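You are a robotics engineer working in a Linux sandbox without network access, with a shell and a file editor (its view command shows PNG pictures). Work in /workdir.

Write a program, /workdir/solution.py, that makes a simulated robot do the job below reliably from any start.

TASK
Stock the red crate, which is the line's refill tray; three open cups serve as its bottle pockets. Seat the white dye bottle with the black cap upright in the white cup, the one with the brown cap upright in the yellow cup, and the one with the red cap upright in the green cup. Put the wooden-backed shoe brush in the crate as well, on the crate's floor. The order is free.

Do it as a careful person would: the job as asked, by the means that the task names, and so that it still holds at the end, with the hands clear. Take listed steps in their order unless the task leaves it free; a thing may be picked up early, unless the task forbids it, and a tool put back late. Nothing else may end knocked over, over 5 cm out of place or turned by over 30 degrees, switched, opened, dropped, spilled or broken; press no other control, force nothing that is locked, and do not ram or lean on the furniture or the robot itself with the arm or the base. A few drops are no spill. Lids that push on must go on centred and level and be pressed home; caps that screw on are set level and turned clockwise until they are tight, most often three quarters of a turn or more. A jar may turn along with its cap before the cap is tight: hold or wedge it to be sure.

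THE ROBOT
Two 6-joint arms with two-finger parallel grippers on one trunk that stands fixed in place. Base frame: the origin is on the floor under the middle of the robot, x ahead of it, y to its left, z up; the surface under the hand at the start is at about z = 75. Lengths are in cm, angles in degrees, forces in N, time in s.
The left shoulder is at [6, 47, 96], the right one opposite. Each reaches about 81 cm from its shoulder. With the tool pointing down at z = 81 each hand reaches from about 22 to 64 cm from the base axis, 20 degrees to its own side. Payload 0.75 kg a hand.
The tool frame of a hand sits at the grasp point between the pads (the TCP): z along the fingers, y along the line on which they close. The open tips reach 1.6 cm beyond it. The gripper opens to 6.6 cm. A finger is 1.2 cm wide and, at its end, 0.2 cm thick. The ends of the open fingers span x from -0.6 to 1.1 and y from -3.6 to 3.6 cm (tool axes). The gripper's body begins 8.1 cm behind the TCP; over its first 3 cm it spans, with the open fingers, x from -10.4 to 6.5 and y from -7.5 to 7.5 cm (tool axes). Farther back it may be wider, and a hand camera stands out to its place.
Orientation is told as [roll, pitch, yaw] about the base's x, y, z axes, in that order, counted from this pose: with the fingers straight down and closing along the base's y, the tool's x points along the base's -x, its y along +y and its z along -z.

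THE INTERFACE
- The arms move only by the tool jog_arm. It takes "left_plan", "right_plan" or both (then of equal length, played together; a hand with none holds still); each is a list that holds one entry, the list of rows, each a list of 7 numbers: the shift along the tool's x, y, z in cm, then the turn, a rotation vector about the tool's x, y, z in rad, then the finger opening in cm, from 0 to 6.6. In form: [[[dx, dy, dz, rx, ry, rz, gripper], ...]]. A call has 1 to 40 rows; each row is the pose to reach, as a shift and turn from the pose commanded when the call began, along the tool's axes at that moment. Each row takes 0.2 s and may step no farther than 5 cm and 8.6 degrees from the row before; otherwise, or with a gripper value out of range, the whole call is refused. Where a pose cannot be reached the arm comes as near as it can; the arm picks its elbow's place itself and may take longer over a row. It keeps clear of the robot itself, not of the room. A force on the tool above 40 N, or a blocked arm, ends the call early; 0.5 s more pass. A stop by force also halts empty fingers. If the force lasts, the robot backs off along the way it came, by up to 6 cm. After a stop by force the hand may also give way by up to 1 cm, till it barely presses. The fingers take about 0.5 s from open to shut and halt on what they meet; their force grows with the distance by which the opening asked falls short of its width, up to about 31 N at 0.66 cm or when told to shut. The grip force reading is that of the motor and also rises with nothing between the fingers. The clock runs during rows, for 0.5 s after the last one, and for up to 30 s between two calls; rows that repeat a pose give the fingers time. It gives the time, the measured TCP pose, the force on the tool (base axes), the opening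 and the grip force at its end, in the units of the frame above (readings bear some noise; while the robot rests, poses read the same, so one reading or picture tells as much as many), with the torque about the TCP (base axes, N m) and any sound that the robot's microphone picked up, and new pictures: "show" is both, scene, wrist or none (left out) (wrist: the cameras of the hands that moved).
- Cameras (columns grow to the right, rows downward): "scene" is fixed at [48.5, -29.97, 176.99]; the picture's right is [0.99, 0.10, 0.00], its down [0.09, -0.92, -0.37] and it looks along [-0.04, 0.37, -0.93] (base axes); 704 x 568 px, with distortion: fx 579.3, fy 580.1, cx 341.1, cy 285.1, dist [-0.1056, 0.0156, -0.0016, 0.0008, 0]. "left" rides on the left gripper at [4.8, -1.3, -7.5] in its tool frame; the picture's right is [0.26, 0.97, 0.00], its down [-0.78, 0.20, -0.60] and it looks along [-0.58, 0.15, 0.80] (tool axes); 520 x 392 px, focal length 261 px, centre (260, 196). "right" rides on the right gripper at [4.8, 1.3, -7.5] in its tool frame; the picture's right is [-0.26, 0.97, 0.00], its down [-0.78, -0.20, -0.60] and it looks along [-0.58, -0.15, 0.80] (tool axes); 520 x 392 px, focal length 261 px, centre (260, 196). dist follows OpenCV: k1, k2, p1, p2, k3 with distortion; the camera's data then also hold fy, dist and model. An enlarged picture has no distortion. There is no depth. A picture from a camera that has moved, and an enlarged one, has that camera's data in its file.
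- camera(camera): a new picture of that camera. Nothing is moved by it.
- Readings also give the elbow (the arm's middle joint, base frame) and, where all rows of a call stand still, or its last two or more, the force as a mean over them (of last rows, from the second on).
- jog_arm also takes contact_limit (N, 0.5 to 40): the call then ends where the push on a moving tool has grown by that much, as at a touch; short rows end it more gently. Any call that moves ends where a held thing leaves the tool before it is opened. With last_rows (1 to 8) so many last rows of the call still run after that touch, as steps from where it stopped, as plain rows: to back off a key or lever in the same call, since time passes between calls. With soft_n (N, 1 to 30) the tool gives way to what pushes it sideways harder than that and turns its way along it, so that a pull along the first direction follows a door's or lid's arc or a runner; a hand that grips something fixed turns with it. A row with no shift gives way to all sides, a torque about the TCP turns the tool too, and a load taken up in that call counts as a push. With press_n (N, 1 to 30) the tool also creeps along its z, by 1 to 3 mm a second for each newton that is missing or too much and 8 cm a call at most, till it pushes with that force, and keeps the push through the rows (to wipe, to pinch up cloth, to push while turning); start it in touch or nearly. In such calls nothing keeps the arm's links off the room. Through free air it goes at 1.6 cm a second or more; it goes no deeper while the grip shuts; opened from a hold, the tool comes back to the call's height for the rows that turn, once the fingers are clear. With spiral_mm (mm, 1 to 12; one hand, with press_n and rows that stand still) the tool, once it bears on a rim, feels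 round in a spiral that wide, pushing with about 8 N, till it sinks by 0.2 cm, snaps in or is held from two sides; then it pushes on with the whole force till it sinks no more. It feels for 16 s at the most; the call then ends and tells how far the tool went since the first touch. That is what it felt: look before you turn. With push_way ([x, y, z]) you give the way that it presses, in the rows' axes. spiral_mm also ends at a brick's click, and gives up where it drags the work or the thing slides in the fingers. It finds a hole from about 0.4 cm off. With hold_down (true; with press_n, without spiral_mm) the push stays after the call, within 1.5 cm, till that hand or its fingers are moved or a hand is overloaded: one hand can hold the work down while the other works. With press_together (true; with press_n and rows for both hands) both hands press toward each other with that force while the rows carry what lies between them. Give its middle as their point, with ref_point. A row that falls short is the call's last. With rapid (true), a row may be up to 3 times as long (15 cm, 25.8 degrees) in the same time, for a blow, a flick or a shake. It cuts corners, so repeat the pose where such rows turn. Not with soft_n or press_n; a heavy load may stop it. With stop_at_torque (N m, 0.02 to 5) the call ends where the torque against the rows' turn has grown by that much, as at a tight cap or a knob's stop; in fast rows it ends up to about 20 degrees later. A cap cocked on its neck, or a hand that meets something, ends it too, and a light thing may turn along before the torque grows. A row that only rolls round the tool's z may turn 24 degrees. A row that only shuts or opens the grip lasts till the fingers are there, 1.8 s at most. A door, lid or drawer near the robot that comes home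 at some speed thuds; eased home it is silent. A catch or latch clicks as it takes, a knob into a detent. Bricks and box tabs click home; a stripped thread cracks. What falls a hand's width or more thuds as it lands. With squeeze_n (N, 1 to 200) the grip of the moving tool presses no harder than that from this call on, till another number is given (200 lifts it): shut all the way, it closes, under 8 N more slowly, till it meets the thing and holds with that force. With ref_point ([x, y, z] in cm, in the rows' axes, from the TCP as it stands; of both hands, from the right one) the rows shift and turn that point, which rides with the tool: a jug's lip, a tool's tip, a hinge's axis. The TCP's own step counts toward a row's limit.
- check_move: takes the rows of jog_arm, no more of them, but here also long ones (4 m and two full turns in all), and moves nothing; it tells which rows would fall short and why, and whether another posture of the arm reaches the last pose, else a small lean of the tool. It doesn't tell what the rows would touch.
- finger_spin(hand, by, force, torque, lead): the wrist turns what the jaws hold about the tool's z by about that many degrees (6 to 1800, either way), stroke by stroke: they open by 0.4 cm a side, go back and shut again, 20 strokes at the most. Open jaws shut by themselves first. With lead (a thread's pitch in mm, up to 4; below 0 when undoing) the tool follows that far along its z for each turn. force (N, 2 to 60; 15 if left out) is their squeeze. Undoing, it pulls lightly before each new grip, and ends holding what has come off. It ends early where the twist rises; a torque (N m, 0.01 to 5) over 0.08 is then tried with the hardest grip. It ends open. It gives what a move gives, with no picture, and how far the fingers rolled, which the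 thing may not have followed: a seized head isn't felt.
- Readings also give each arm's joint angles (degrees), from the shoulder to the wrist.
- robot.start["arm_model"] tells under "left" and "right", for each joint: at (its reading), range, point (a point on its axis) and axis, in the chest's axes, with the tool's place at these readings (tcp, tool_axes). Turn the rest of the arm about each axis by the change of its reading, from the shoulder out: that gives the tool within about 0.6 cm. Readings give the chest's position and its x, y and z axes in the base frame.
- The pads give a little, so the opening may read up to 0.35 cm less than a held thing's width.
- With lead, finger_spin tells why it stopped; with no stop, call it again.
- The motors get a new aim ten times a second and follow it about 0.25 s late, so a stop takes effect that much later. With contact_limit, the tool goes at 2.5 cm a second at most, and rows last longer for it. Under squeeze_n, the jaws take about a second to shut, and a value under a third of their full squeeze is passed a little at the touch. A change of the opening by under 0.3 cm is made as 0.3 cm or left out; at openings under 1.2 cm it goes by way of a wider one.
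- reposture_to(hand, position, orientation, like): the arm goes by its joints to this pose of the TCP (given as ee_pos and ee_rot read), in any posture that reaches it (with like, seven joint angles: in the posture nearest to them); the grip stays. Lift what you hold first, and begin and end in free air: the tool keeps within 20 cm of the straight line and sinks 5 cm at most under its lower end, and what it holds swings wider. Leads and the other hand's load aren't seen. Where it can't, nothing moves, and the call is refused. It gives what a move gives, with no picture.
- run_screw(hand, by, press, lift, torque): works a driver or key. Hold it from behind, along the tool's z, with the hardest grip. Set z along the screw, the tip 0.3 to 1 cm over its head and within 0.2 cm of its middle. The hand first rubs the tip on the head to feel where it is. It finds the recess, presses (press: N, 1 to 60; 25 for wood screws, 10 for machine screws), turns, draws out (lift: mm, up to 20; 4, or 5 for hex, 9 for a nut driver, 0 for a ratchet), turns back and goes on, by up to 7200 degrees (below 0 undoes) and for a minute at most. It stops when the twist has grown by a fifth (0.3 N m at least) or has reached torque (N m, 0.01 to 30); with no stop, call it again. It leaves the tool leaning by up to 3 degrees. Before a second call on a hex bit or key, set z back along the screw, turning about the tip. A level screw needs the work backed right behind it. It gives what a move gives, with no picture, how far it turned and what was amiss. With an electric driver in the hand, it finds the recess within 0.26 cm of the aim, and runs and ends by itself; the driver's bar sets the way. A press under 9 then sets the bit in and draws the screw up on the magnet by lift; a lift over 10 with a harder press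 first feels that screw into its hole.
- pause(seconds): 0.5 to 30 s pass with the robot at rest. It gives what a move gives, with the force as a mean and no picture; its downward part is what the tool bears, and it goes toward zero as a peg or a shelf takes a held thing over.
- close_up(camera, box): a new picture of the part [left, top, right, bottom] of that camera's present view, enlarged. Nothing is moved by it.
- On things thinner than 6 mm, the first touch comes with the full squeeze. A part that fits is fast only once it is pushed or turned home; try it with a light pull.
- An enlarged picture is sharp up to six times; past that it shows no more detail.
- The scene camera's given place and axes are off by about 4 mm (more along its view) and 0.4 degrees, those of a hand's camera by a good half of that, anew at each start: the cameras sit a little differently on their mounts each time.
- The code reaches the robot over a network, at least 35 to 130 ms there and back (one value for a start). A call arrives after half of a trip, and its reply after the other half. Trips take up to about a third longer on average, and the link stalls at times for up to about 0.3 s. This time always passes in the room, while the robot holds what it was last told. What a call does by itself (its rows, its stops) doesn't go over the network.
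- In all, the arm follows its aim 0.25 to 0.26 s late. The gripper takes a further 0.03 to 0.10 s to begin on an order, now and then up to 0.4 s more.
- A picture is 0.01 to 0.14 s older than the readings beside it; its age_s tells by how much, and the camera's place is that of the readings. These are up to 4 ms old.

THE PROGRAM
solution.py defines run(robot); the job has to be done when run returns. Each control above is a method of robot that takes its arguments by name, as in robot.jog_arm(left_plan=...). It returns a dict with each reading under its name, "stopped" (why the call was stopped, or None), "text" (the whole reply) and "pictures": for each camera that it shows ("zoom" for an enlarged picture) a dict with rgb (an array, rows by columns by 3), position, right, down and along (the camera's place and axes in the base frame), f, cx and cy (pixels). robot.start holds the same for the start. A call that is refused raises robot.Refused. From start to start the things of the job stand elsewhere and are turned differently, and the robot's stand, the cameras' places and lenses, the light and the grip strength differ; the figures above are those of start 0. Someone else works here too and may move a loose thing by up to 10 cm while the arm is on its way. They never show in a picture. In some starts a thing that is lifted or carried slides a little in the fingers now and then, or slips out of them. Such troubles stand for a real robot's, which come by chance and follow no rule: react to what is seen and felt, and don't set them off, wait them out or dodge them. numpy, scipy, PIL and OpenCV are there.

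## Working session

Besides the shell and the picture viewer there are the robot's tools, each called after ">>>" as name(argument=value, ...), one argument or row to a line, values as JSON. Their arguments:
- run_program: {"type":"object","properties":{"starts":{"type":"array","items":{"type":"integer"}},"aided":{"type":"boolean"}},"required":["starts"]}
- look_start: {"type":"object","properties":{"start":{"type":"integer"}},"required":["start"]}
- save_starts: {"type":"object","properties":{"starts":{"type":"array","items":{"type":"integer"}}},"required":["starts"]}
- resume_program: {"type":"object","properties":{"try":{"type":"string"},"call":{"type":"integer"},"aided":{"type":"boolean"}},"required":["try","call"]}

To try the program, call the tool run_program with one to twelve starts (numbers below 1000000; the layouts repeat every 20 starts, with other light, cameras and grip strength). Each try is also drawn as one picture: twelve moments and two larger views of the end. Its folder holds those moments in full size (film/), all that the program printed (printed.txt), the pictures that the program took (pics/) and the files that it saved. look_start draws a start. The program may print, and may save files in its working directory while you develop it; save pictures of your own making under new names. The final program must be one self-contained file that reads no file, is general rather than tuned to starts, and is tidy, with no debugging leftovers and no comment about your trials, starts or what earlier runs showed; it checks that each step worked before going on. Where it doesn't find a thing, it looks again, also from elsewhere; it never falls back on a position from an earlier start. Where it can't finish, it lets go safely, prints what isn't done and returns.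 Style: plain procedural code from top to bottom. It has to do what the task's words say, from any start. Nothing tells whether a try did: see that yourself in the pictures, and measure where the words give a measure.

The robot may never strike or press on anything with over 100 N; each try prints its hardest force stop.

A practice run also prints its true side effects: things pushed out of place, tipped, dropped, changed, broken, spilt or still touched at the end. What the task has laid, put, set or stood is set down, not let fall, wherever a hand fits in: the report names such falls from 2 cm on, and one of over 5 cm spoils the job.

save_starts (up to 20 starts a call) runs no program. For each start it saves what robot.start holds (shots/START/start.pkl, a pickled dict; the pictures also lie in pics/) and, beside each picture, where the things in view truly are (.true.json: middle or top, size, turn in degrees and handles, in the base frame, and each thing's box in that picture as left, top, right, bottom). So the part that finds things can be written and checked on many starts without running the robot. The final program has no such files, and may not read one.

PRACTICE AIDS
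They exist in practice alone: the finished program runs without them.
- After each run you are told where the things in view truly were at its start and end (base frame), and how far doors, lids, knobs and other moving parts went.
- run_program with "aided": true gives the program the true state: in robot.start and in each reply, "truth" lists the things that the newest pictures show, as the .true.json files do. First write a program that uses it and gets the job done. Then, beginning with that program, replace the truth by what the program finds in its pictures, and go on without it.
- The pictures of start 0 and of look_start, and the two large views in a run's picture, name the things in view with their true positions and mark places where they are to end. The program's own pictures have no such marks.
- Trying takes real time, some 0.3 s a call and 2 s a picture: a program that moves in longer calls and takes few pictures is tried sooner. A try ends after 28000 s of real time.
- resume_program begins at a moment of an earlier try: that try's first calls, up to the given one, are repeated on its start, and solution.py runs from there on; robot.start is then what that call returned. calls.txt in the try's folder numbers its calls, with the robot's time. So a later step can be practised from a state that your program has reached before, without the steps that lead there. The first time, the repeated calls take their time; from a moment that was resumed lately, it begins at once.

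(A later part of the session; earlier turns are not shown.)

View /workdir/my/scene0.png

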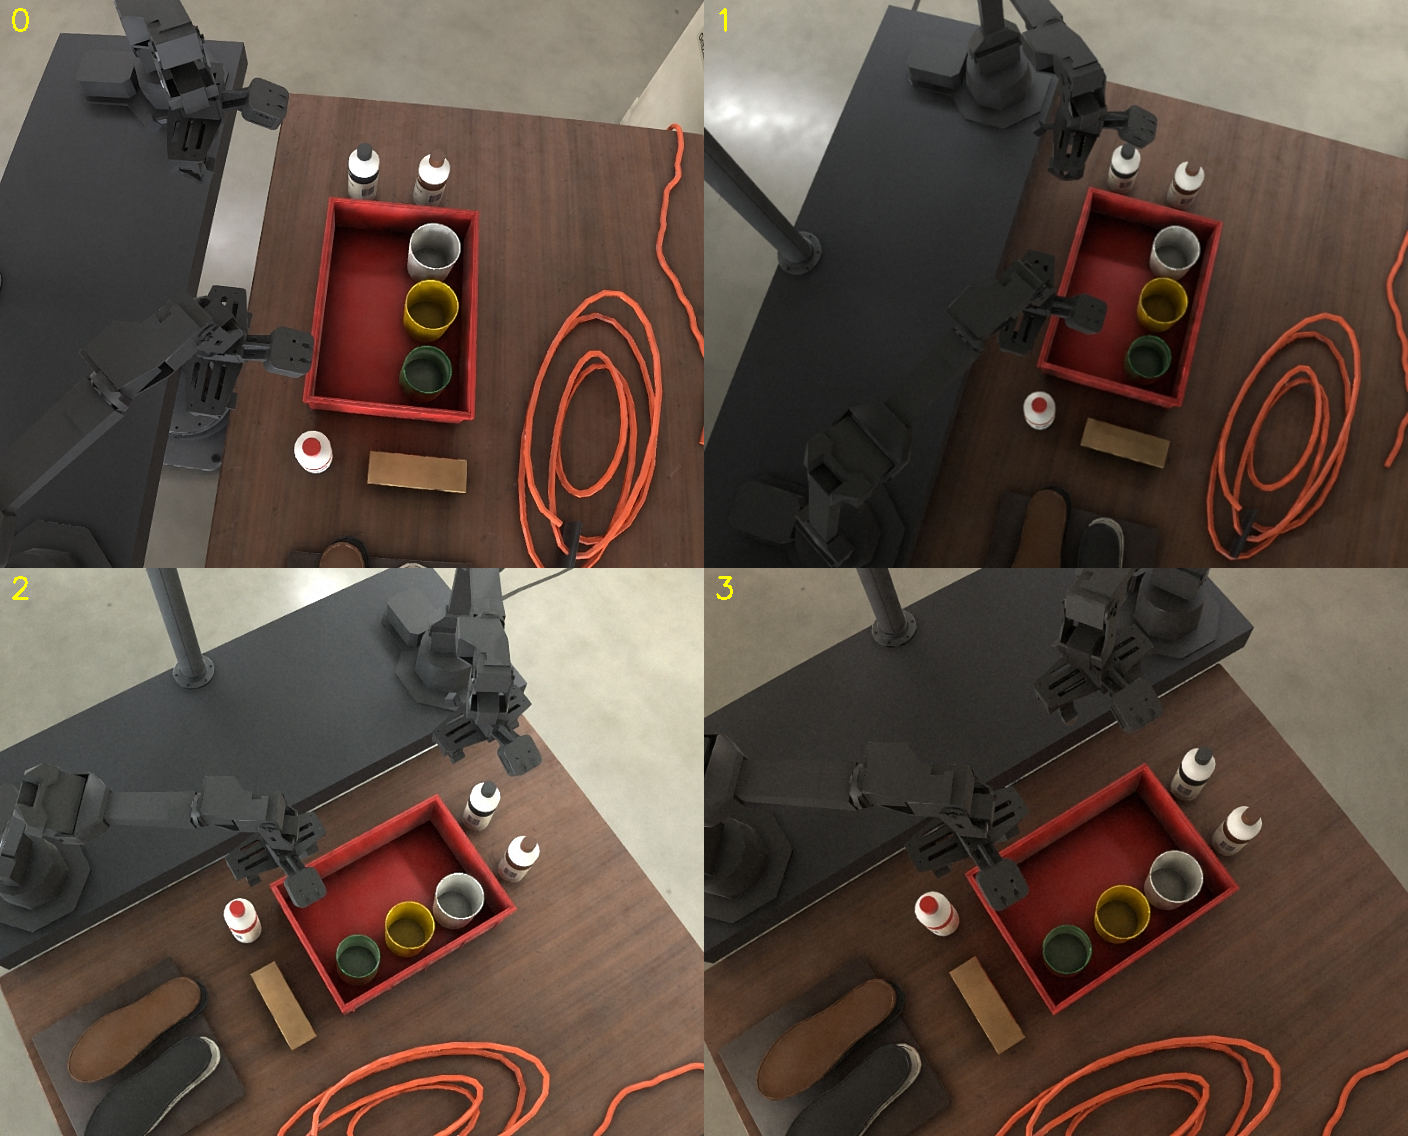

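View /workdir/my/scene1.png

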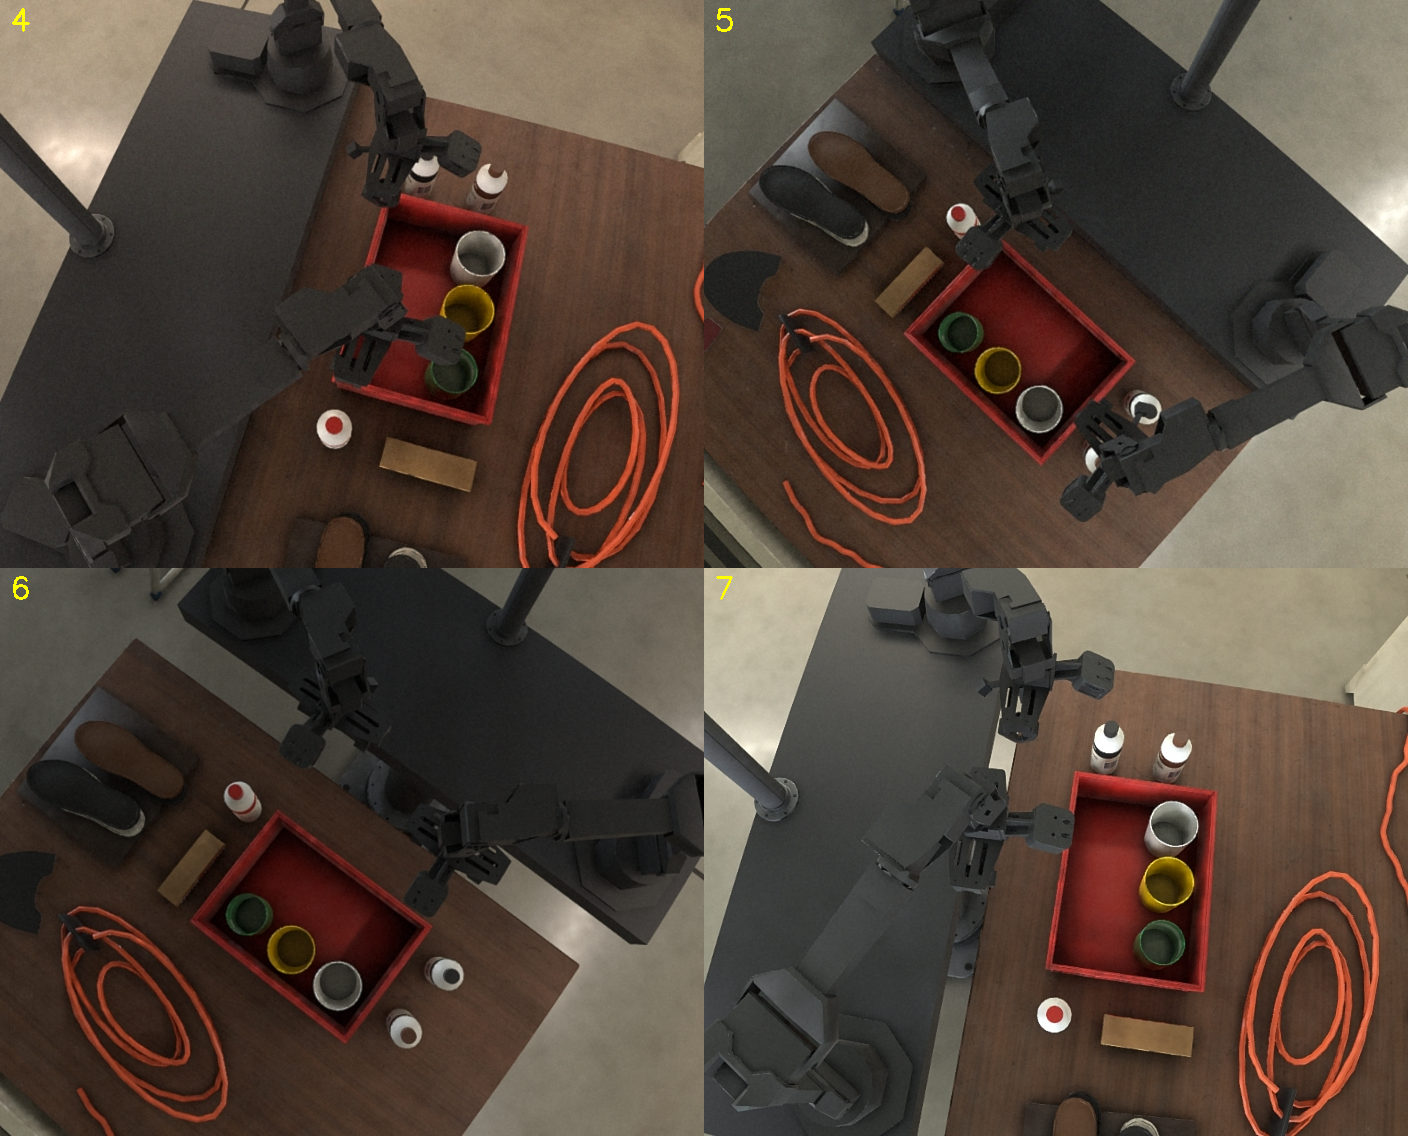

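View /workdir/my/scene2.png

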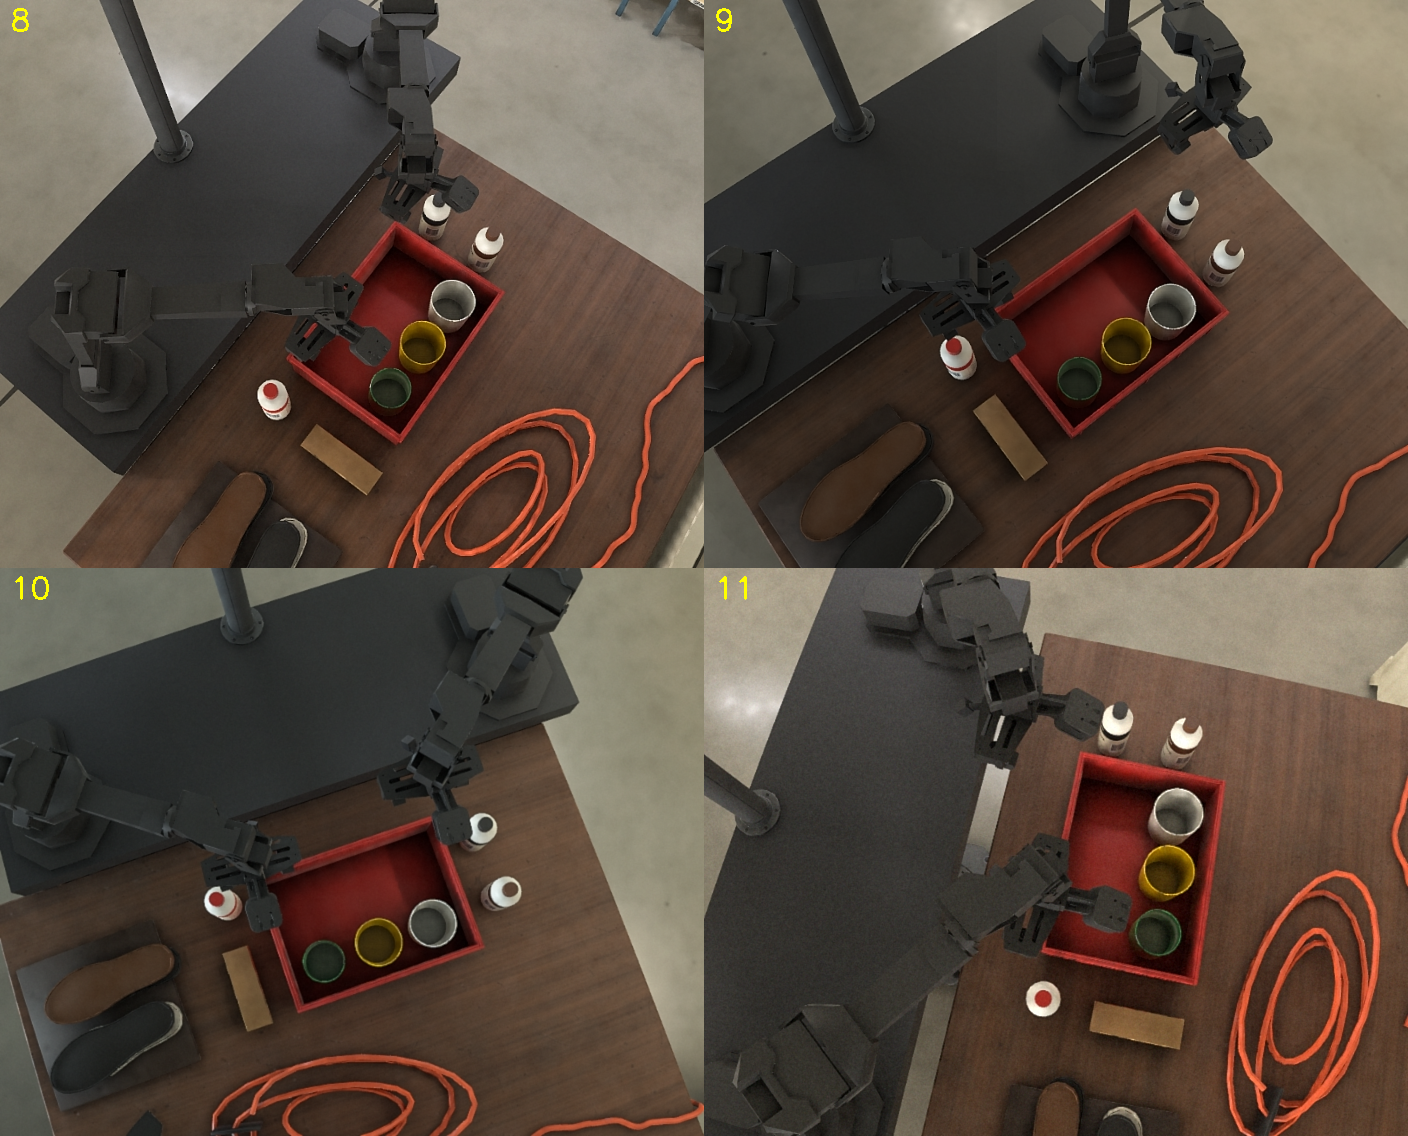

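View /workdir/my/scene3.png

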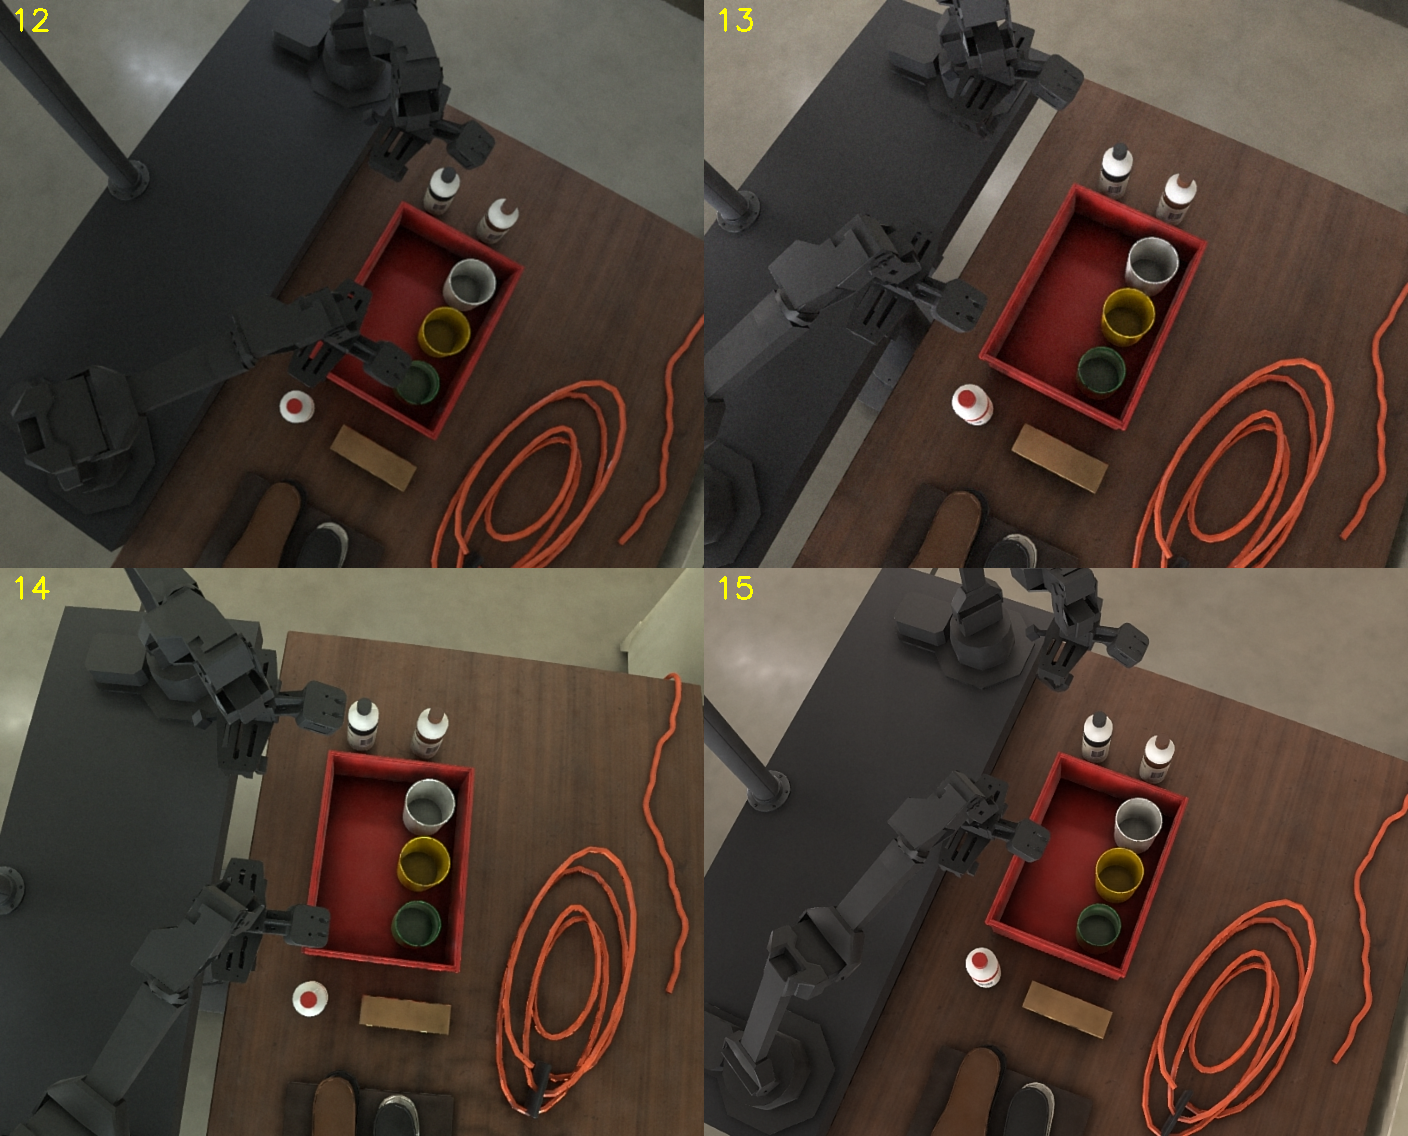

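View /workdir/my/scene4.png

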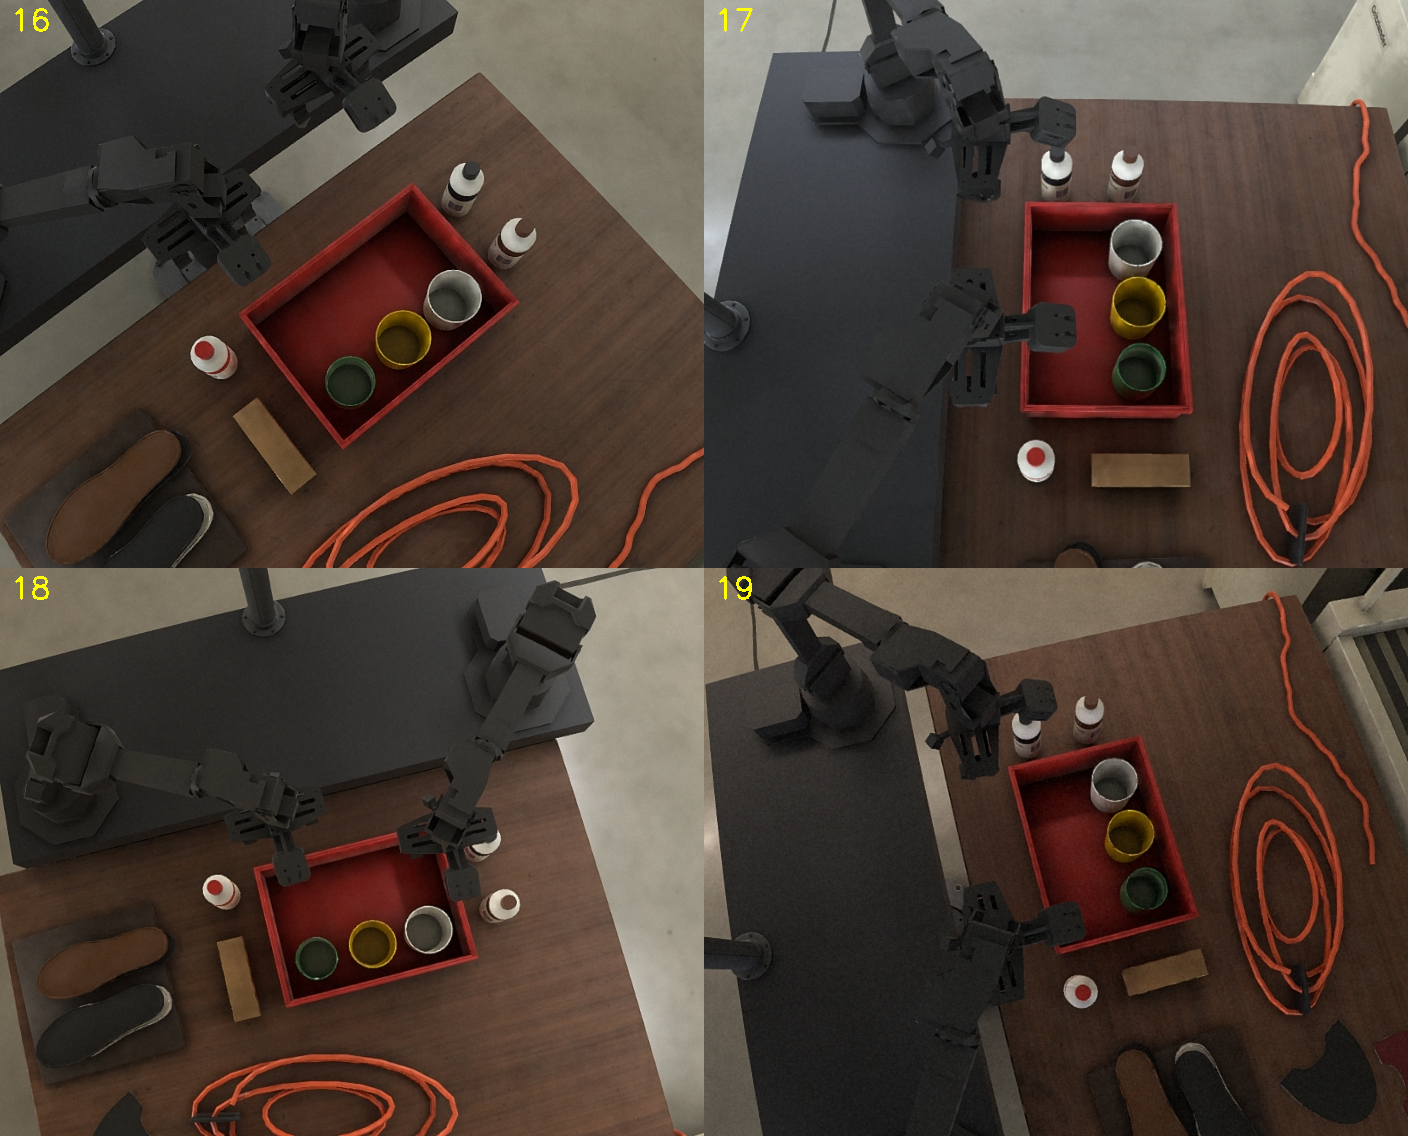

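```bash
cd /workdir; python3 -c "
import json,pickle,numpy as np
np.set_printoptions(precision=1,suppress=True,linewidth=200)
for i in range(20):
    T={}
    for c in ['left','right','scene']:
        for t in json.load(open(f'shots/{i}/pics/000_{c}.true.json'))['things']:
            T[t['name']]=t
    s=pickle.load(open(f'shots/{i}/start.pkl','rb'))
    p=s['pictures']['scene']
    def f(n):
        t=T.get(n)
        if not t: return '-'
        c=t.get('centre',t.get('top'))
        return '%5.1f %5.1f %4.0f'%(c[0],c[1],t['yaw'])
    print(i,' | '.join(f(n) for n in ['black dye bottle','brown dye bottle','red dye bottle','shoe brush','reject crate','mix cup','mixed cup','dirty cup']), T['reject crate']['foot_top_z'])
    print('     cam',p['position'],p['f'],p['dist'].round(2).tolist(),'L',s['left_ee_pos'],s['left_ee_rot'],'R',s['right_ee_pos'],s['right_ee_rot'],s['chest position'], s['pictures']['left']['f'],s['pictures']['left']['rgb'].shape, 'dist' in s['pictures']['left'])
    if i==0: print(set(T))
"

```

```text
0  46.0  31.0  -90 |  59.0  31.0  -90 |  43.0 -21.0  -90 |  60.0 -22.0    0 |  54.0   5.0  -90 |  60.0  16.0  -90 |  60.0   5.0  -90 |  60.0  -6.0  -90 [75.0, 85.0]
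     cam [ 48.5 -30.  177. ] 579.3 [-0.11, 0.02, -0.0, 0.0, 0.0] L [25.93, 13.0, 110.99] [0.5, 0.4, 0.0] R [32.49, -14.04, 103.64] [-0.5, 0.4, 0.0] [-0.01, 0.0, 96.01] 261.0 (392, 520, 3) False
{'red dye bottle', 'dirty cup', 'black dye bottle cap', 'black dye bottle', 'mixed cup', 'shoe brush', 'red dye bottle cap', 'reject crate', 'used glue cup', 'batch cup', 'brown dye bottle', 'brown dye bottle cap', 'mix cup'}
1  36.0  36.0  -90 |  49.0  36.0  -90 |  33.0 -16.0  -90 |  50.0 -17.0    0 |  44.0  10.0  -90 |  50.0  21.0  -90 |  50.0  10.0  -90 |  50.0  -1.0  -90 [75.0, 85.0]
     cam [ 38.5 -30.8 211.7] 701.3 [-0.11, 0.02, -0.0, 0.0, 0.0] L [29.01, 20.4, 112.72] [0.4, 0.3, -0.1] R [28.41, -5.76, 106.82] [-0.6, 0.3, 0.0] [-0.0, 0.01, 96.0] 261.0 (392, 520, 3) False
2  36.0  36.0  -90 |  49.0  36.0  -90 |  33.0 -16.0  -90 |  50.0 -17.0    0 |  44.0  10.0  -90 |  50.0  21.0  -90 |  50.0  10.0  -90 |  50.0  -1.0  -90 [75.0, 85.0]
     cam [ 73.3 -17.9 208.4] 701.3 [-0.11, 0.02, -0.0, 0.0, 0.0] L [35.13, 27.71, 111.27] [0.4, 0.5, -0.1] R [34.65, -7.26, 103.51] [-0.6, 0.4, 0.0] [0.0, -0.01, 95.98] 261.0 (392, 520, 3) False
3  36.0  31.0  -90 |  49.0  31.0  -90 |  33.0 -21.0  -90 |  50.0 -22.0    0 |  44.0   5.0  -90 |  50.0  16.0  -90 |  50.0   5.0  -90 |  50.0  -6.0  -90 [75.0, 85.0]
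     cam [ 58.5 -15.8 178. ] 577.7 [-0.11, 0.02, -0.0, 0.0, 0.0] L [26.12, 12.66, 108.99] [0.6, 0.4, 0.0] R [33.58, -11.13, 103.51] [-0.6, 0.5, 0.1] [-0.0, 0.0, 96.0] 261.0 (392, 520, 3) False
4  36.0  31.0  -90 |  49.0  31.0  -90 |  33.0 -21.0  -90 |  50.0 -22.0    0 |  44.0   5.0  -90 |  50.0  16.0  -90 |  50.0   5.0  -90 |  50.0  -6.0  -90 [75.0, 85.0]
     cam [ 36.4 -28.6 177.7] 559.1 [-0.11, 0.02, -0.0, 0.0, 0.0] L [32.05, 15.18, 103.6] [0.5, 0.4, 0.0] R [33.91, -10.16, 103.54] [-0.6, 0.4, 0.1] [0.0, 0.0, 96.01] 261.0 (392, 520, 3) False
5  36.0  36.0  -90 |  49.0  36.0  -90 |  33.0 -16.0  -90 |  50.0 -17.0    0 |  44.0  10.0  -90 |  50.0  21.0  -90 |  50.0  10.0  -90 |  50.0  -1.0  -90 [75.0, 85.0]
     cam [ 39.9  14.2 182.8] 496.9 [-0.11, 0.02, -0.0, 0.0, 0.0] L [42.14, 30.38, 103.64] [0.2, 0.6, -0.1] R [28.89, -2.55, 106.61] [-0.7, 0.4, 0.1] [-0.02, 0.02, 96.01] 261.0 (392, 520, 3) False
6  46.0  31.0  -90 |  59.0  31.0  -90 |  43.0 -21.0  -90 |  60.0 -22.0    0 |  54.0   5.0  -90 |  60.0  16.0  -90 |  60.0   5.0  -90 |  60.0  -6.0  -90 [75.0, 85.0]
     cam [ 51.7  10.7 183.7] 521.9 [-0.11, 0.02, -0.0, 0.0, 0.0] L [31.59, 16.05, 103.59] [0.5, 0.4, 0.0] R [27.59, -8.88, 106.98] [-0.6, 0.4, 0.1] [0.01, -0.0, 95.99] 261.0 (392, 520, 3) False
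7  41.0  21.0  -90 |  54.0  21.0  -90 |  38.0 -31.0  -90 |  55.0 -32.0    0 |  49.0  -5.0  -90 |  55.0   6.0  -90 |  55.0  -5.0  -90 |  55.0 -16.0  -90 [75.0, 85.0]
     cam [ 36.8 -32.9 179.8] 556.1 [-0.11, 0.02, -0.0, 0.0, 0.0] L [27.56, 9.01, 109.67] [0.6, 0.5, -0.1] R [26.13, -12.63, 109.65] [-0.6, 0.3, 0.1] [0.01, 0.01, 96.01] 261.0 (392, 520, 3) False
8  36.0  21.0  -90 |  49.0  21.0  -90 |  33.0 -31.0  -90 |  50.0 -32.0    0 |  44.0  -5.0  -90 |  50.0   6.0  -90 |  50.0  -5.0  -90 |  50.0 -16.0  -90 [75.0, 85.0]
     cam [ 59.3 -46.  209.3] 664.5 [-0.11, 0.02, -0.0, 0.0, 0.0] L [34.32, 8.84, 103.49] [0.7, 0.5, -0.1] R [37.1, -19.31, 103.62] [-0.5, 0.5, 0.1] [0.01, 0.0, 96.0] 261.0 (392, 520, 3) False
9  36.0  41.0  -90 |  49.0  41.0  -90 |  33.0 -11.0  -90 |  50.0 -12.0    0 |  44.0  15.0  -90 |  50.0  26.0  -90 |  50.0  15.0  -90 |  50.0   4.0  -90 [75.0, 85.0]
     cam [ 68.  -18.6 208.1] 701.3 [-0.11, 0.02, -0.0, 0.0, 0.0] L [34.78, 36.78, 112.85] [0.2, 0.6, 0.0] R [34.86, -6.24, 103.47] [-0.6, 0.4, 0.1] [-0.0, 0.01, 95.99] 261.0 (392, 520, 3) False
10  36.0  31.0  -90 |  49.0  31.0  -90 |  33.0 -21.0  -90 |  50.0 -22.0    0 |  44.0   5.0  -90 |  50.0  16.0  -90 |  50.0   5.0  -90 |  50.0  -6.0  -90 [75.0, 85.0]
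     cam [ 53.   -3.7 217.3] 701.3 [-0.11, 0.02, -0.0, 0.0, 0.0] L [30.48, 18.14, 111.16] [0.5, 0.4, -0.1] R [33.25, -11.96, 103.51] [-0.5, 0.5, 0.2] [0.01, -0.02, 95.99] 261.0 (392, 520, 3) False
11  41.0  31.0  -90 |  54.0  31.0  -90 |  38.0 -21.0  -90 |  55.0 -22.0    0 |  49.0   5.0  -90 |  55.0  16.0  -90 |  55.0   5.0  -90 |  55.0  -6.0  -90 [75.0, 85.0]
     cam [ 38.4 -21.8 180.2] 565.1 [-0.11, 0.02, -0.0, 0.0, 0.0] L [26.72, 11.4, 110.08] [0.5, 0.4, -0.2] R [34.17, -9.21, 103.52] [-0.7, 0.4, 0.0] [0.02, 0.01, 96.0] 261.0 (392, 520, 3) False
12  36.0  31.0  -90 |  49.0  31.0  -90 |  33.0 -21.0  -90 |  50.0 -22.0    0 |  44.0   5.0  -90 |  50.0  16.0  -90 |  50.0   5.0  -90 |  50.0  -6.0  -90 [75.0, 85.0]
     cam [ 40.7 -18.3 180.9] 524.5 [-0.11, 0.02, -0.0, 0.0, 0.0] L [29.76, 19.24, 110.37] [0.4, 0.3, -0.1] R [33.92, -10.17, 103.54] [-0.6, 0.4, 0.1] [-0.02, -0.01, 96.02] 261.0 (392, 520, 3) False
13  41.0  41.0  -90 |  54.0  41.0  -90 |  38.0 -11.0  -90 |  55.0 -12.0    0 |  49.0  15.0  -90 |  55.0  26.0  -90 |  55.0  15.0  -90 |  55.0   4.0  -90 [75.0, 85.0]
     cam [ 54.4 -15.8 176.2] 550.2 [-0.11, 0.02, -0.0, 0.0, 0.0] L [27.48, 22.42, 113.59] [0.6, 0.3, -0.2] R [28.78, -4.02, 108.17] [-0.7, 0.4, 0.1] [0.01, 0.0, 95.99] 261.0 (392, 520, 3) False
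14  41.0  41.0  -90 |  54.0  41.0  -90 |  38.0 -11.0  -90 |  55.0 -12.0    0 |  49.0  15.0  -90 |  55.0  26.0  -90 |  55.0  15.0  -90 |  55.0   4.0  -90 [75.0, 85.0]
     cam [ 42.2  -7.  180.2] 552.0 [-0.11, 0.02, -0.0, 0.0, 0.0] L [28.17, 21.49, 113.9] [0.4, 0.3, 0.0] R [28.95, -1.6, 103.47] [-0.7, 0.4, 0.1] [-0.01, 0.01, 96.0] 261.0 (392, 520, 3) False
15  36.0  36.0  -90 |  49.0  36.0  -90 |  33.0 -16.0  -90 |  50.0 -17.0    0 |  44.0  10.0  -90 |  50.0  21.0  -90 |  50.0  10.0  -90 |  50.0  -1.0  -90 [75.0, 85.0]
     cam [ 51.5 -31.5 210.1] 701.3 [-0.11, 0.02, -0.0, 0.0, 0.0] L [31.66, 27.4, 115.76] [0.3, 0.4, 0.0] R [28.89, -2.47, 108.5] [-0.7, 0.4, 0.0] [-0.0, 0.0, 96.01] 261.0 (392, 520, 3) False
16  46.0  36.0  -90 |  59.0  36.0  -90 |  43.0 -16.0  -90 |  60.0 -17.0    0 |  54.0  10.0  -90 |  60.0  21.0  -90 |  60.0  10.0  -90 |  60.0  -1.0  -90 [75.0, 85.0]
     cam [ 67.7  -8.9 178.2] 593.4 [-0.11, 0.02, -0.0, 0.0, 0.0] L [30.88, 17.29, 107.81] [0.3, 0.4, -0.1] R [35.12, -4.7, 103.46] [-0.6, 0.4, 0.1] [-0.0, 0.02, 95.99] 261.0 (392, 520, 3) False
17  36.0  31.0  -90 |  49.0  31.0  -90 |  33.0 -21.0  -90 |  50.0 -22.0    0 |  44.0   5.0  -90 |  50.0  16.0  -90 |  50.0   5.0  -90 |  50.0  -6.0  -90 [75.0, 85.0]
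     cam [ 34.3 -28.5 177.8] 592.5 [-0.11, 0.02, -0.0, 0.0, 0.0] L [25.95, 13.01, 110.99] [0.5, 0.4, 0.0] R [26.89, -10.96, 106.92] [-0.6, 0.2, 0.0] [0.01, 0.0, 95.97] 261.0 (392, 520, 3) False
18  36.0  31.0  -90 |  49.0  31.0  -90 |  33.0 -21.0  -90 |  50.0 -22.0    0 |  44.0   5.0  -90 |  50.0  16.0  -90 |  50.0   5.0  -90 |  50.0  -6.0  -90 [75.0, 85.0]
     cam [ 54.6  -1.6 217.2] 701.3 [-0.11, 0.02, -0.0, 0.0, 0.0] L [37.06, 19.49, 103.58] [0.5, 0.6, -0.1] R [28.45, -5.74, 106.75] [-0.4, 0.3, 0.1] [0.0, -0.0, 96.01] 261.0 (392, 520, 3) False
19  41.0  31.0  -90 |  54.0  31.0  -90 |  38.0 -21.0  -90 |  55.0 -22.0    0 |  49.0   5.0  -90 |  55.0  16.0  -90 |  55.0   5.0  -90 |  55.0  -6.0  -90 [75.0, 85.0]
     cam [ 32.6 -16.2 181.6] 527.7 [-0.11, 0.02, -0.0, 0.0, 0.0] L [30.88, 17.45, 108.15] [0.4, 0.4, 0.0] R [26.98, -10.77, 106.62] [-0.5, 0.2, 0.1] [0.01, 0.0, 96.02] 261.0 (392, 520, 3) False
```

```bash
cd /workdir; python3 -c "
import json,pickle,numpy as np
names=set()
for i in range(20):
    for c in ['left','right','scene']:
        for t in json.load(open(f'shots/{i}/pics/000_{c}.true.json'))['things']:
            names.add((t['name'],tuple(t['size']),tuple(t.get('foot_top_z',()))))
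for n in sorted(names): print(n)
for i in range(20):
    s=pickle.load(open(f'shots/{i}/start.pkl','rb'))
    print(i,s['arm_model']['left']['point'][1],s['arm_model']['right']['point'][1], s['chest position'], s['left_gripper_width'])
"

```

```text
('batch cup', (9.0, 8.8, 9.0), (75.4, 84.4))
('black dye bottle', (5.6, 5.5, 14.8), (75.0, 89.8))
('black dye bottle cap', (2.8, 2.7, 1.9), (88.2, 90.1))
('brown dye bottle', (5.6, 5.5, 14.8), (75.0, 89.8))
('brown dye bottle cap', (2.8, 2.7, 1.9), (88.2, 90.1))
('dirty cup', (5.5, 5.5), ())
('mix cup', (5.6, 5.6), ())
('mixed cup', (5.6, 5.6), ())
('mixing cup', (9.0, 8.8, 9.0), (75.4, 84.4))
('outsole', (27.8, 10.1, 1.4), (76.6, 77.9))
('outsole', (27.8, 10.1, 1.4), (77.9, 79.3))
('red dye bottle', (5.6, 5.5, 14.8), (75.0, 89.8))
('red dye bottle cap', (2.8, 2.7, 1.9), (88.2, 90.1))
('reject crate', (36.0, 26.0, 10.0), (75.0, 85.0))
('shoe brush', (16.0, 5.2, 3.8), (75.0, 78.8))
('used glue cup', (8.0, 8.0, 8.0), (75.4, 83.4))
0 [6.0, 47.0, 0.0] [6.0, -47.0, 0.0] [-0.01, 0.0, 96.01] 6.61
1 [6.0, 47.0, 0.0] [6.0, -47.0, 0.0] [-0.0, 0.01, 96.0] 6.6
2 [6.0, 47.0, 0.0] [6.0, -47.0, 0.0] [0.0, -0.01, 95.98] 6.6
3 [6.0, 47.0, 0.0] [6.0, -47.0, 0.0] [-0.0, 0.0, 96.0] 6.59
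4 [6.0, 47.0, 0.0] [6.0, -47.0, 0.0] [0.0, 0.0, 96.01] 6.59
5 [6.0, 47.0, 0.0] [6.0, -47.0, 0.0] [-0.02, 0.02, 96.01] 6.59
6 [6.0, 47.0, 0.0] [6.0, -47.0, 0.0] [0.01, -0.0, 95.99] 6.61
7 [6.0, 47.0, 0.0] [6.0, -47.0, 0.0] [0.01, 0.01, 96.01] 6.6
8 [6.0, 47.0, 0.0] [6.0, -47.0, 0.0] [0.01, 0.0, 96.0] 6.6
9 [6.0, 47.0, 0.0] [6.0, -47.0, 0.0] [-0.0, 0.01, 95.99] 6.59
10 [6.0, 47.0, 0.0] [6.0, -47.0, 0.0] [0.01, -0.02, 95.99] 6.6
11 [6.0, 47.0, 0.0] [6.0, -47.0, 0.0] [0.02, 0.01, 96.0] 6.61
12 [6.0, 47.0, 0.0] [6.0, -47.0, 0.0] [-0.02, -0.01, 96.02] 6.59
13 [6.0, 47.0, 0.0] [6.0, -47.0, 0.0] [0.01, 0.0, 95.99] 6.61
14 [6.0, 47.0, 0.0] [6.0, -47.0, 0.0] [-0.01, 0.01, 96.0] 6.61
15 [6.0, 47.0, 0.0] [6.0, -47.0, 0.0] [-0.0, 0.0, 96.01] 6.6
16 [6.0, 47.0, 0.0] [6.0, -47.0, 0.0] [-0.0, 0.02, 95.99] 6.6
17 [6.0, 47.0, 0.0] [6.0, -47.0, 0.0] [0.01, 0.0, 95.97] 6.59
18 [6.0, 47.0, 0.0] [6.0, -47.0, 0.0] [0.0, -0.0, 96.01] 6.59
19 [6.0, 47.0, 0.0] [6.0, -47.0, 0.0] [0.01, 0.0, 96.02] 6.61
```

```bash
mkdir -p /workdir/dev; cd /workdir; cat > dev/base.py <<'EOF'
import numpy as np, cv2, pickle, time
from scipy.spatial.transform import Rotation as Rot
np.set_printoptions(precision=2, suppress=True, linewidth=200)
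DOWN = np.diag([-1.0, 1.0, -1.0])
SH = {"left": np.array([6., 47, 96]), "right": np.array([6., -47, 96])}
S = {}
LOG = []
def note(r, tag=""):
    S["last"] = r
    LOG.append((tag, r))
    return r
def dump():
    pickle.dump(LOG, open("log.pkl", "wb"))
def pose(hand, r=None):
    r = r or S["last"]
    return np.array(r[hand + "_ee_pos"]), Rot.from_euler("xyz", r[hand + "_ee_rot"], degrees=True).as_matrix() @ DOWN
def aim(tilt, az):
    return Rot.from_euler("yz", [-tilt, az], degrees=True).as_matrix() @ DOWN
def radial(hand, p):
    return np.degrees(np.arctan2(p[1] - SH[hand][1], p[0] - SH[hand][0]))
def rows_to(hand, p, R, grip, step=3.0, turn=6.0, hold=1):
    p0, R0 = pose(hand)
    d = R0.T @ (np.array(p) - p0); rv = Rot.from_matrix(R0.T @ R).as_rotvec()
    n = int(max(1, np.ceil(np.linalg.norm(d) / step), np.ceil(np.degrees(np.linalg.norm(rv)) / turn)))
    return [[*map(float, d * min(1, k / n)), *map(float, rv * min(1, k / n)), grip] for k in range(1, n + 1 + hold)]
def go(robot, hand, p, R, grip=6.6, show="none", tag="", step=3.0, **kw):
    r = note(robot.jog_arm(**{hand + "_plan": [rows_to(hand, p, R, grip, step)]}, show=show, **kw), tag)
    q, Q = pose(hand)
    print(tag, hand, "want", np.array(p), "err", q - p, "rot err", np.degrees(Rot.from_matrix(Q @ R.T).as_rotvec()), "q", r[hand + "_joint angles"], "F", r[hand + "_contact_force"], "w", r[hand + "_gripper_width"], r[hand + "_grip_force"], r["stopped"])
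    return r
def truth(r):
    return {t["name"]: t for t in r["truth"]}
EOF
cat > dev/e1.py <<'EOF'
def run(robot):
    note(robot.start, "start")
    print(type(robot.start["truth"]), robot.start["truth"])
    print([m for m in dir(robot) if not m.startswith("_")])
    r = go(robot, "left", [25, 50, 108], aim(0, 0), tag="park")
    print(r["text"]); print(r.keys())
    r = go(robot, "right", [25, -50, 108], aim(0, 0), tag="park", show="scene")
    print(r["text"])
    for box in ([330, 130, 470, 240], [390, 210, 490, 410], [280, 410, 490, 510]):
        r = note(robot.close_up(camera="scene", box=box), "zoom")
        print(r["text"], r.keys(), {k: (v if k != "rgb" else v.shape) for k, v in r["pictures"]["zoom"].items()})
    b = np.array([59, 31, 88.])
    az = radial("left", b)
    R = aim(55, az)
    go(robot, "left", b - 14 * R[:, 2] + [0, 0, 6], R, tag="look", show="both")
    go(robot, "left", b - 8 * R[:, 2] + [0, 0, 0], R, tag="look", show="both")
    r = note(robot.close_up(camera="left", box=[130, 0, 390, 260]), "zoom")
    print(r["text"], r.keys(), {k: (v if k != "rgb" else v.shape) for k, v in r["pictures"]["zoom"].items()})
    b = np.array([60, -22, 80.])
    R = aim(15, 0)
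    go(robot, "right", b - 12 * R[:, 2] + [0, 0, 6], R, tag="look", show="both")
    go(robot, "right", b - 6 * R[:, 2] + [0, 0, 0], R, tag="look", show="both")
    dump()
EOF
cat dev/base.py dev/e1.py > solution.py
```

```text
(no output)
```

>>> run_program(
  starts=[0],
  aided=true,
)

```text
start 0: the program crashed; ended at 7 s after 5 calls; force stops 0; side effects: none; picture: runs/002_start0/film.png
truly, at the start (base frame, cm): black dye bottle middle [46.0, 31.0, 82.4], turned -90.0 degrees; mix cup top [60.0, 16.0, 75.8], turned -90.0 degrees; brown dye bottle middle [59.0, 31.0, 82.4], turned -90.0 degrees; mixed cup top [60.0, 5.0, 75.8], turned -90.0 degrees; red dye bottle middle [43.0, -21.0, 82.4], turned -90.0 degrees; dirty cup top [60.0, -6.0, 75.8], turned -90.0 degrees; shoe brush middle [60.0, -22.0, 76.9], turned 0.0 degrees; reject crate middle [54.0, 5.0, 80.0], turned -90.0 degrees; red dye bottle cap middle [43.0, -21.0, 89.2], turned -90.0 degrees; black dye bottle cap middle [46.0, 31.0, 89.2], turned -90.0 degrees; used glue cup middle [60.0, -6.0, 79.4], turned -90.0 degrees; batch cup middle [60.0, 5.0, 79.9], turned -90.0 degrees; brown dye bottle cap middle [59.0, 31.0, 89.2], turned -90.0 degrees
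truly, at the end (base frame, cm): black dye bottle middle [46.0, 31.0, 82.4], turned -90.0 degrees; mix cup top [60.0, 16.0, 75.8], turned -90.0 degrees; brown dye bottle middle [59.0, 31.0, 82.4], turned -90.0 degrees; mixed cup top [60.0, 5.0, 75.8], turned -90.0 degrees; red dye bottle middle [43.0, -21.0, 82.4], turned -90.0 degrees; dirty cup top [60.0, -6.0, 75.8], turned -90.0 degrees; shoe brush middle [60.0, -22.0, 76.9], turned 0.0 degrees; reject crate middle [54.0, 5.0, 80.0], turned -90.0 degrees; black dye bottle cap middle [46.0, 31.0, 89.2], turned -90.0 degrees; outsole middle [50.4, -48.0, 78.6], turned -86.0 degrees; red dye bottle cap middle [43.0, -21.0, 89.2], turned -90.0 degrees; outsole middle [50.4, -47.0, 77.3], turned -90.0 degrees; brown dye bottle cap middle [59.0, 31.0, 89.2], turned -90.0 degrees; pattern board middle [56.0, -51.0, 75.8], turned -88.0 degrees
.9, 0.0, 5.4]
right_wrist_torque: [-0.11, -0.11, -0.06]
right_gripper_width: 6.61
right_grip_force: 0.0
right_joint angles: [-10.1, -30.8, 0.0, 115.0, 0.6, 96.3, -10.0]
right_elbow: [-4.1, -45.19, 124.79]
right joints allow a turn about the tool's z of: [180.0, -160.0]
chest position: [-0.01, 0.0, 96.01]
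chest axes: [[1.0, 0.0, 0.0], [0.0, 1.0, 0.0], [0.0, 0.0, 1.0]]
4.97 times; it has an f, cx and cy of its own dict_keys(['stopped', 'text', '4.97 times; it has an f, cx and cy of its own', 'truth', 'pictures']) {'position': array([ 48.5 , -29.97, 176.99]), 'right': array([0.99, 0.1 , 0.  ]), 'down': array([ 0.09, -0.92, -0.37]), 'along': array([-0.04,  0.37, -0.93]), 'f': 2881.9, 'cx': 55.5, 'cy': 786.4, 'age_s': 0.103, 'rgb': (570, 704, 3)}
2.82 times; it has an f, cx and cy of its own dict_keys(['stopped', 'text', '2.82 times; it has an f, cx and cy of its own', 'truth', 'pictures']) {'position': array([ 48.5 , -29.97, 176.99]), 'right': array([0.99, 0.1 , 0.  ]), 'down': array([ 0.09, -0.92, -0.37]), 'along': array([-0.04,  0.37, -0.93]), 'f': 1634.0, 'cx': 70.4, 'cy': 212.9, 'age_s': 0.096, 'rgb': (570, 704, 3)}
3.28 times; it has an f, cx and cy of its own dict_keys(['stopped', 'text', '3.28 times; it has an f, cx and cy of its own', 'truth', 'pictures']) {'position': array([ 48.5 , -29.97, 176.99]), 'right': array([0.99, 0.1 , 0.  ]), 'down': array([ 0.09, -0.92, -0.37]), 'along': array([-0.04,  0.37, -0.93]), 'f': 1899.3, 'cx': 204.2, 'cy': -298.7, 'age_s': 0.052, 'rgb': (570, 704, 3)}
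Traceback (most recent call last):
  File "solution.py", line 47, in run
    go(robot, "left", b - 14 * R[:, 2] + [0, 0, 6], R, tag="look", show="both")
    ~~^^^^^^^^^^^^^^^^^^^^^^^^^^^^^^^^^^^^^^^^^^^^^^^^^^^^^^^^^^^^^^^^^^^^^^^^^
  File "solution.py", line 27, in go
    r = note(robot.jog_arm(**{hand + "_plan": [rows_to(hand, p, R, grip, step)]}, show=show, **kw), tag)
                                               ~~~~~~~^^^^^^^^^^^^^^^^^^^^^^^^
  File "solution.py", line 22, in rows_to
    p0, R0 = pose(hand)
             ~~~~^^^^^^
  File "solution.py", line 16, in pose
    return np.array(r[hand + "_ee_pos"]), Rot.from_euler("xyz", r[hand + "_ee_rot"], degrees=True).as_matrix() @ DOWN
                    ~^^^^^^^^^^^^^^^^^^
KeyError: 'left_ee_pos'
```

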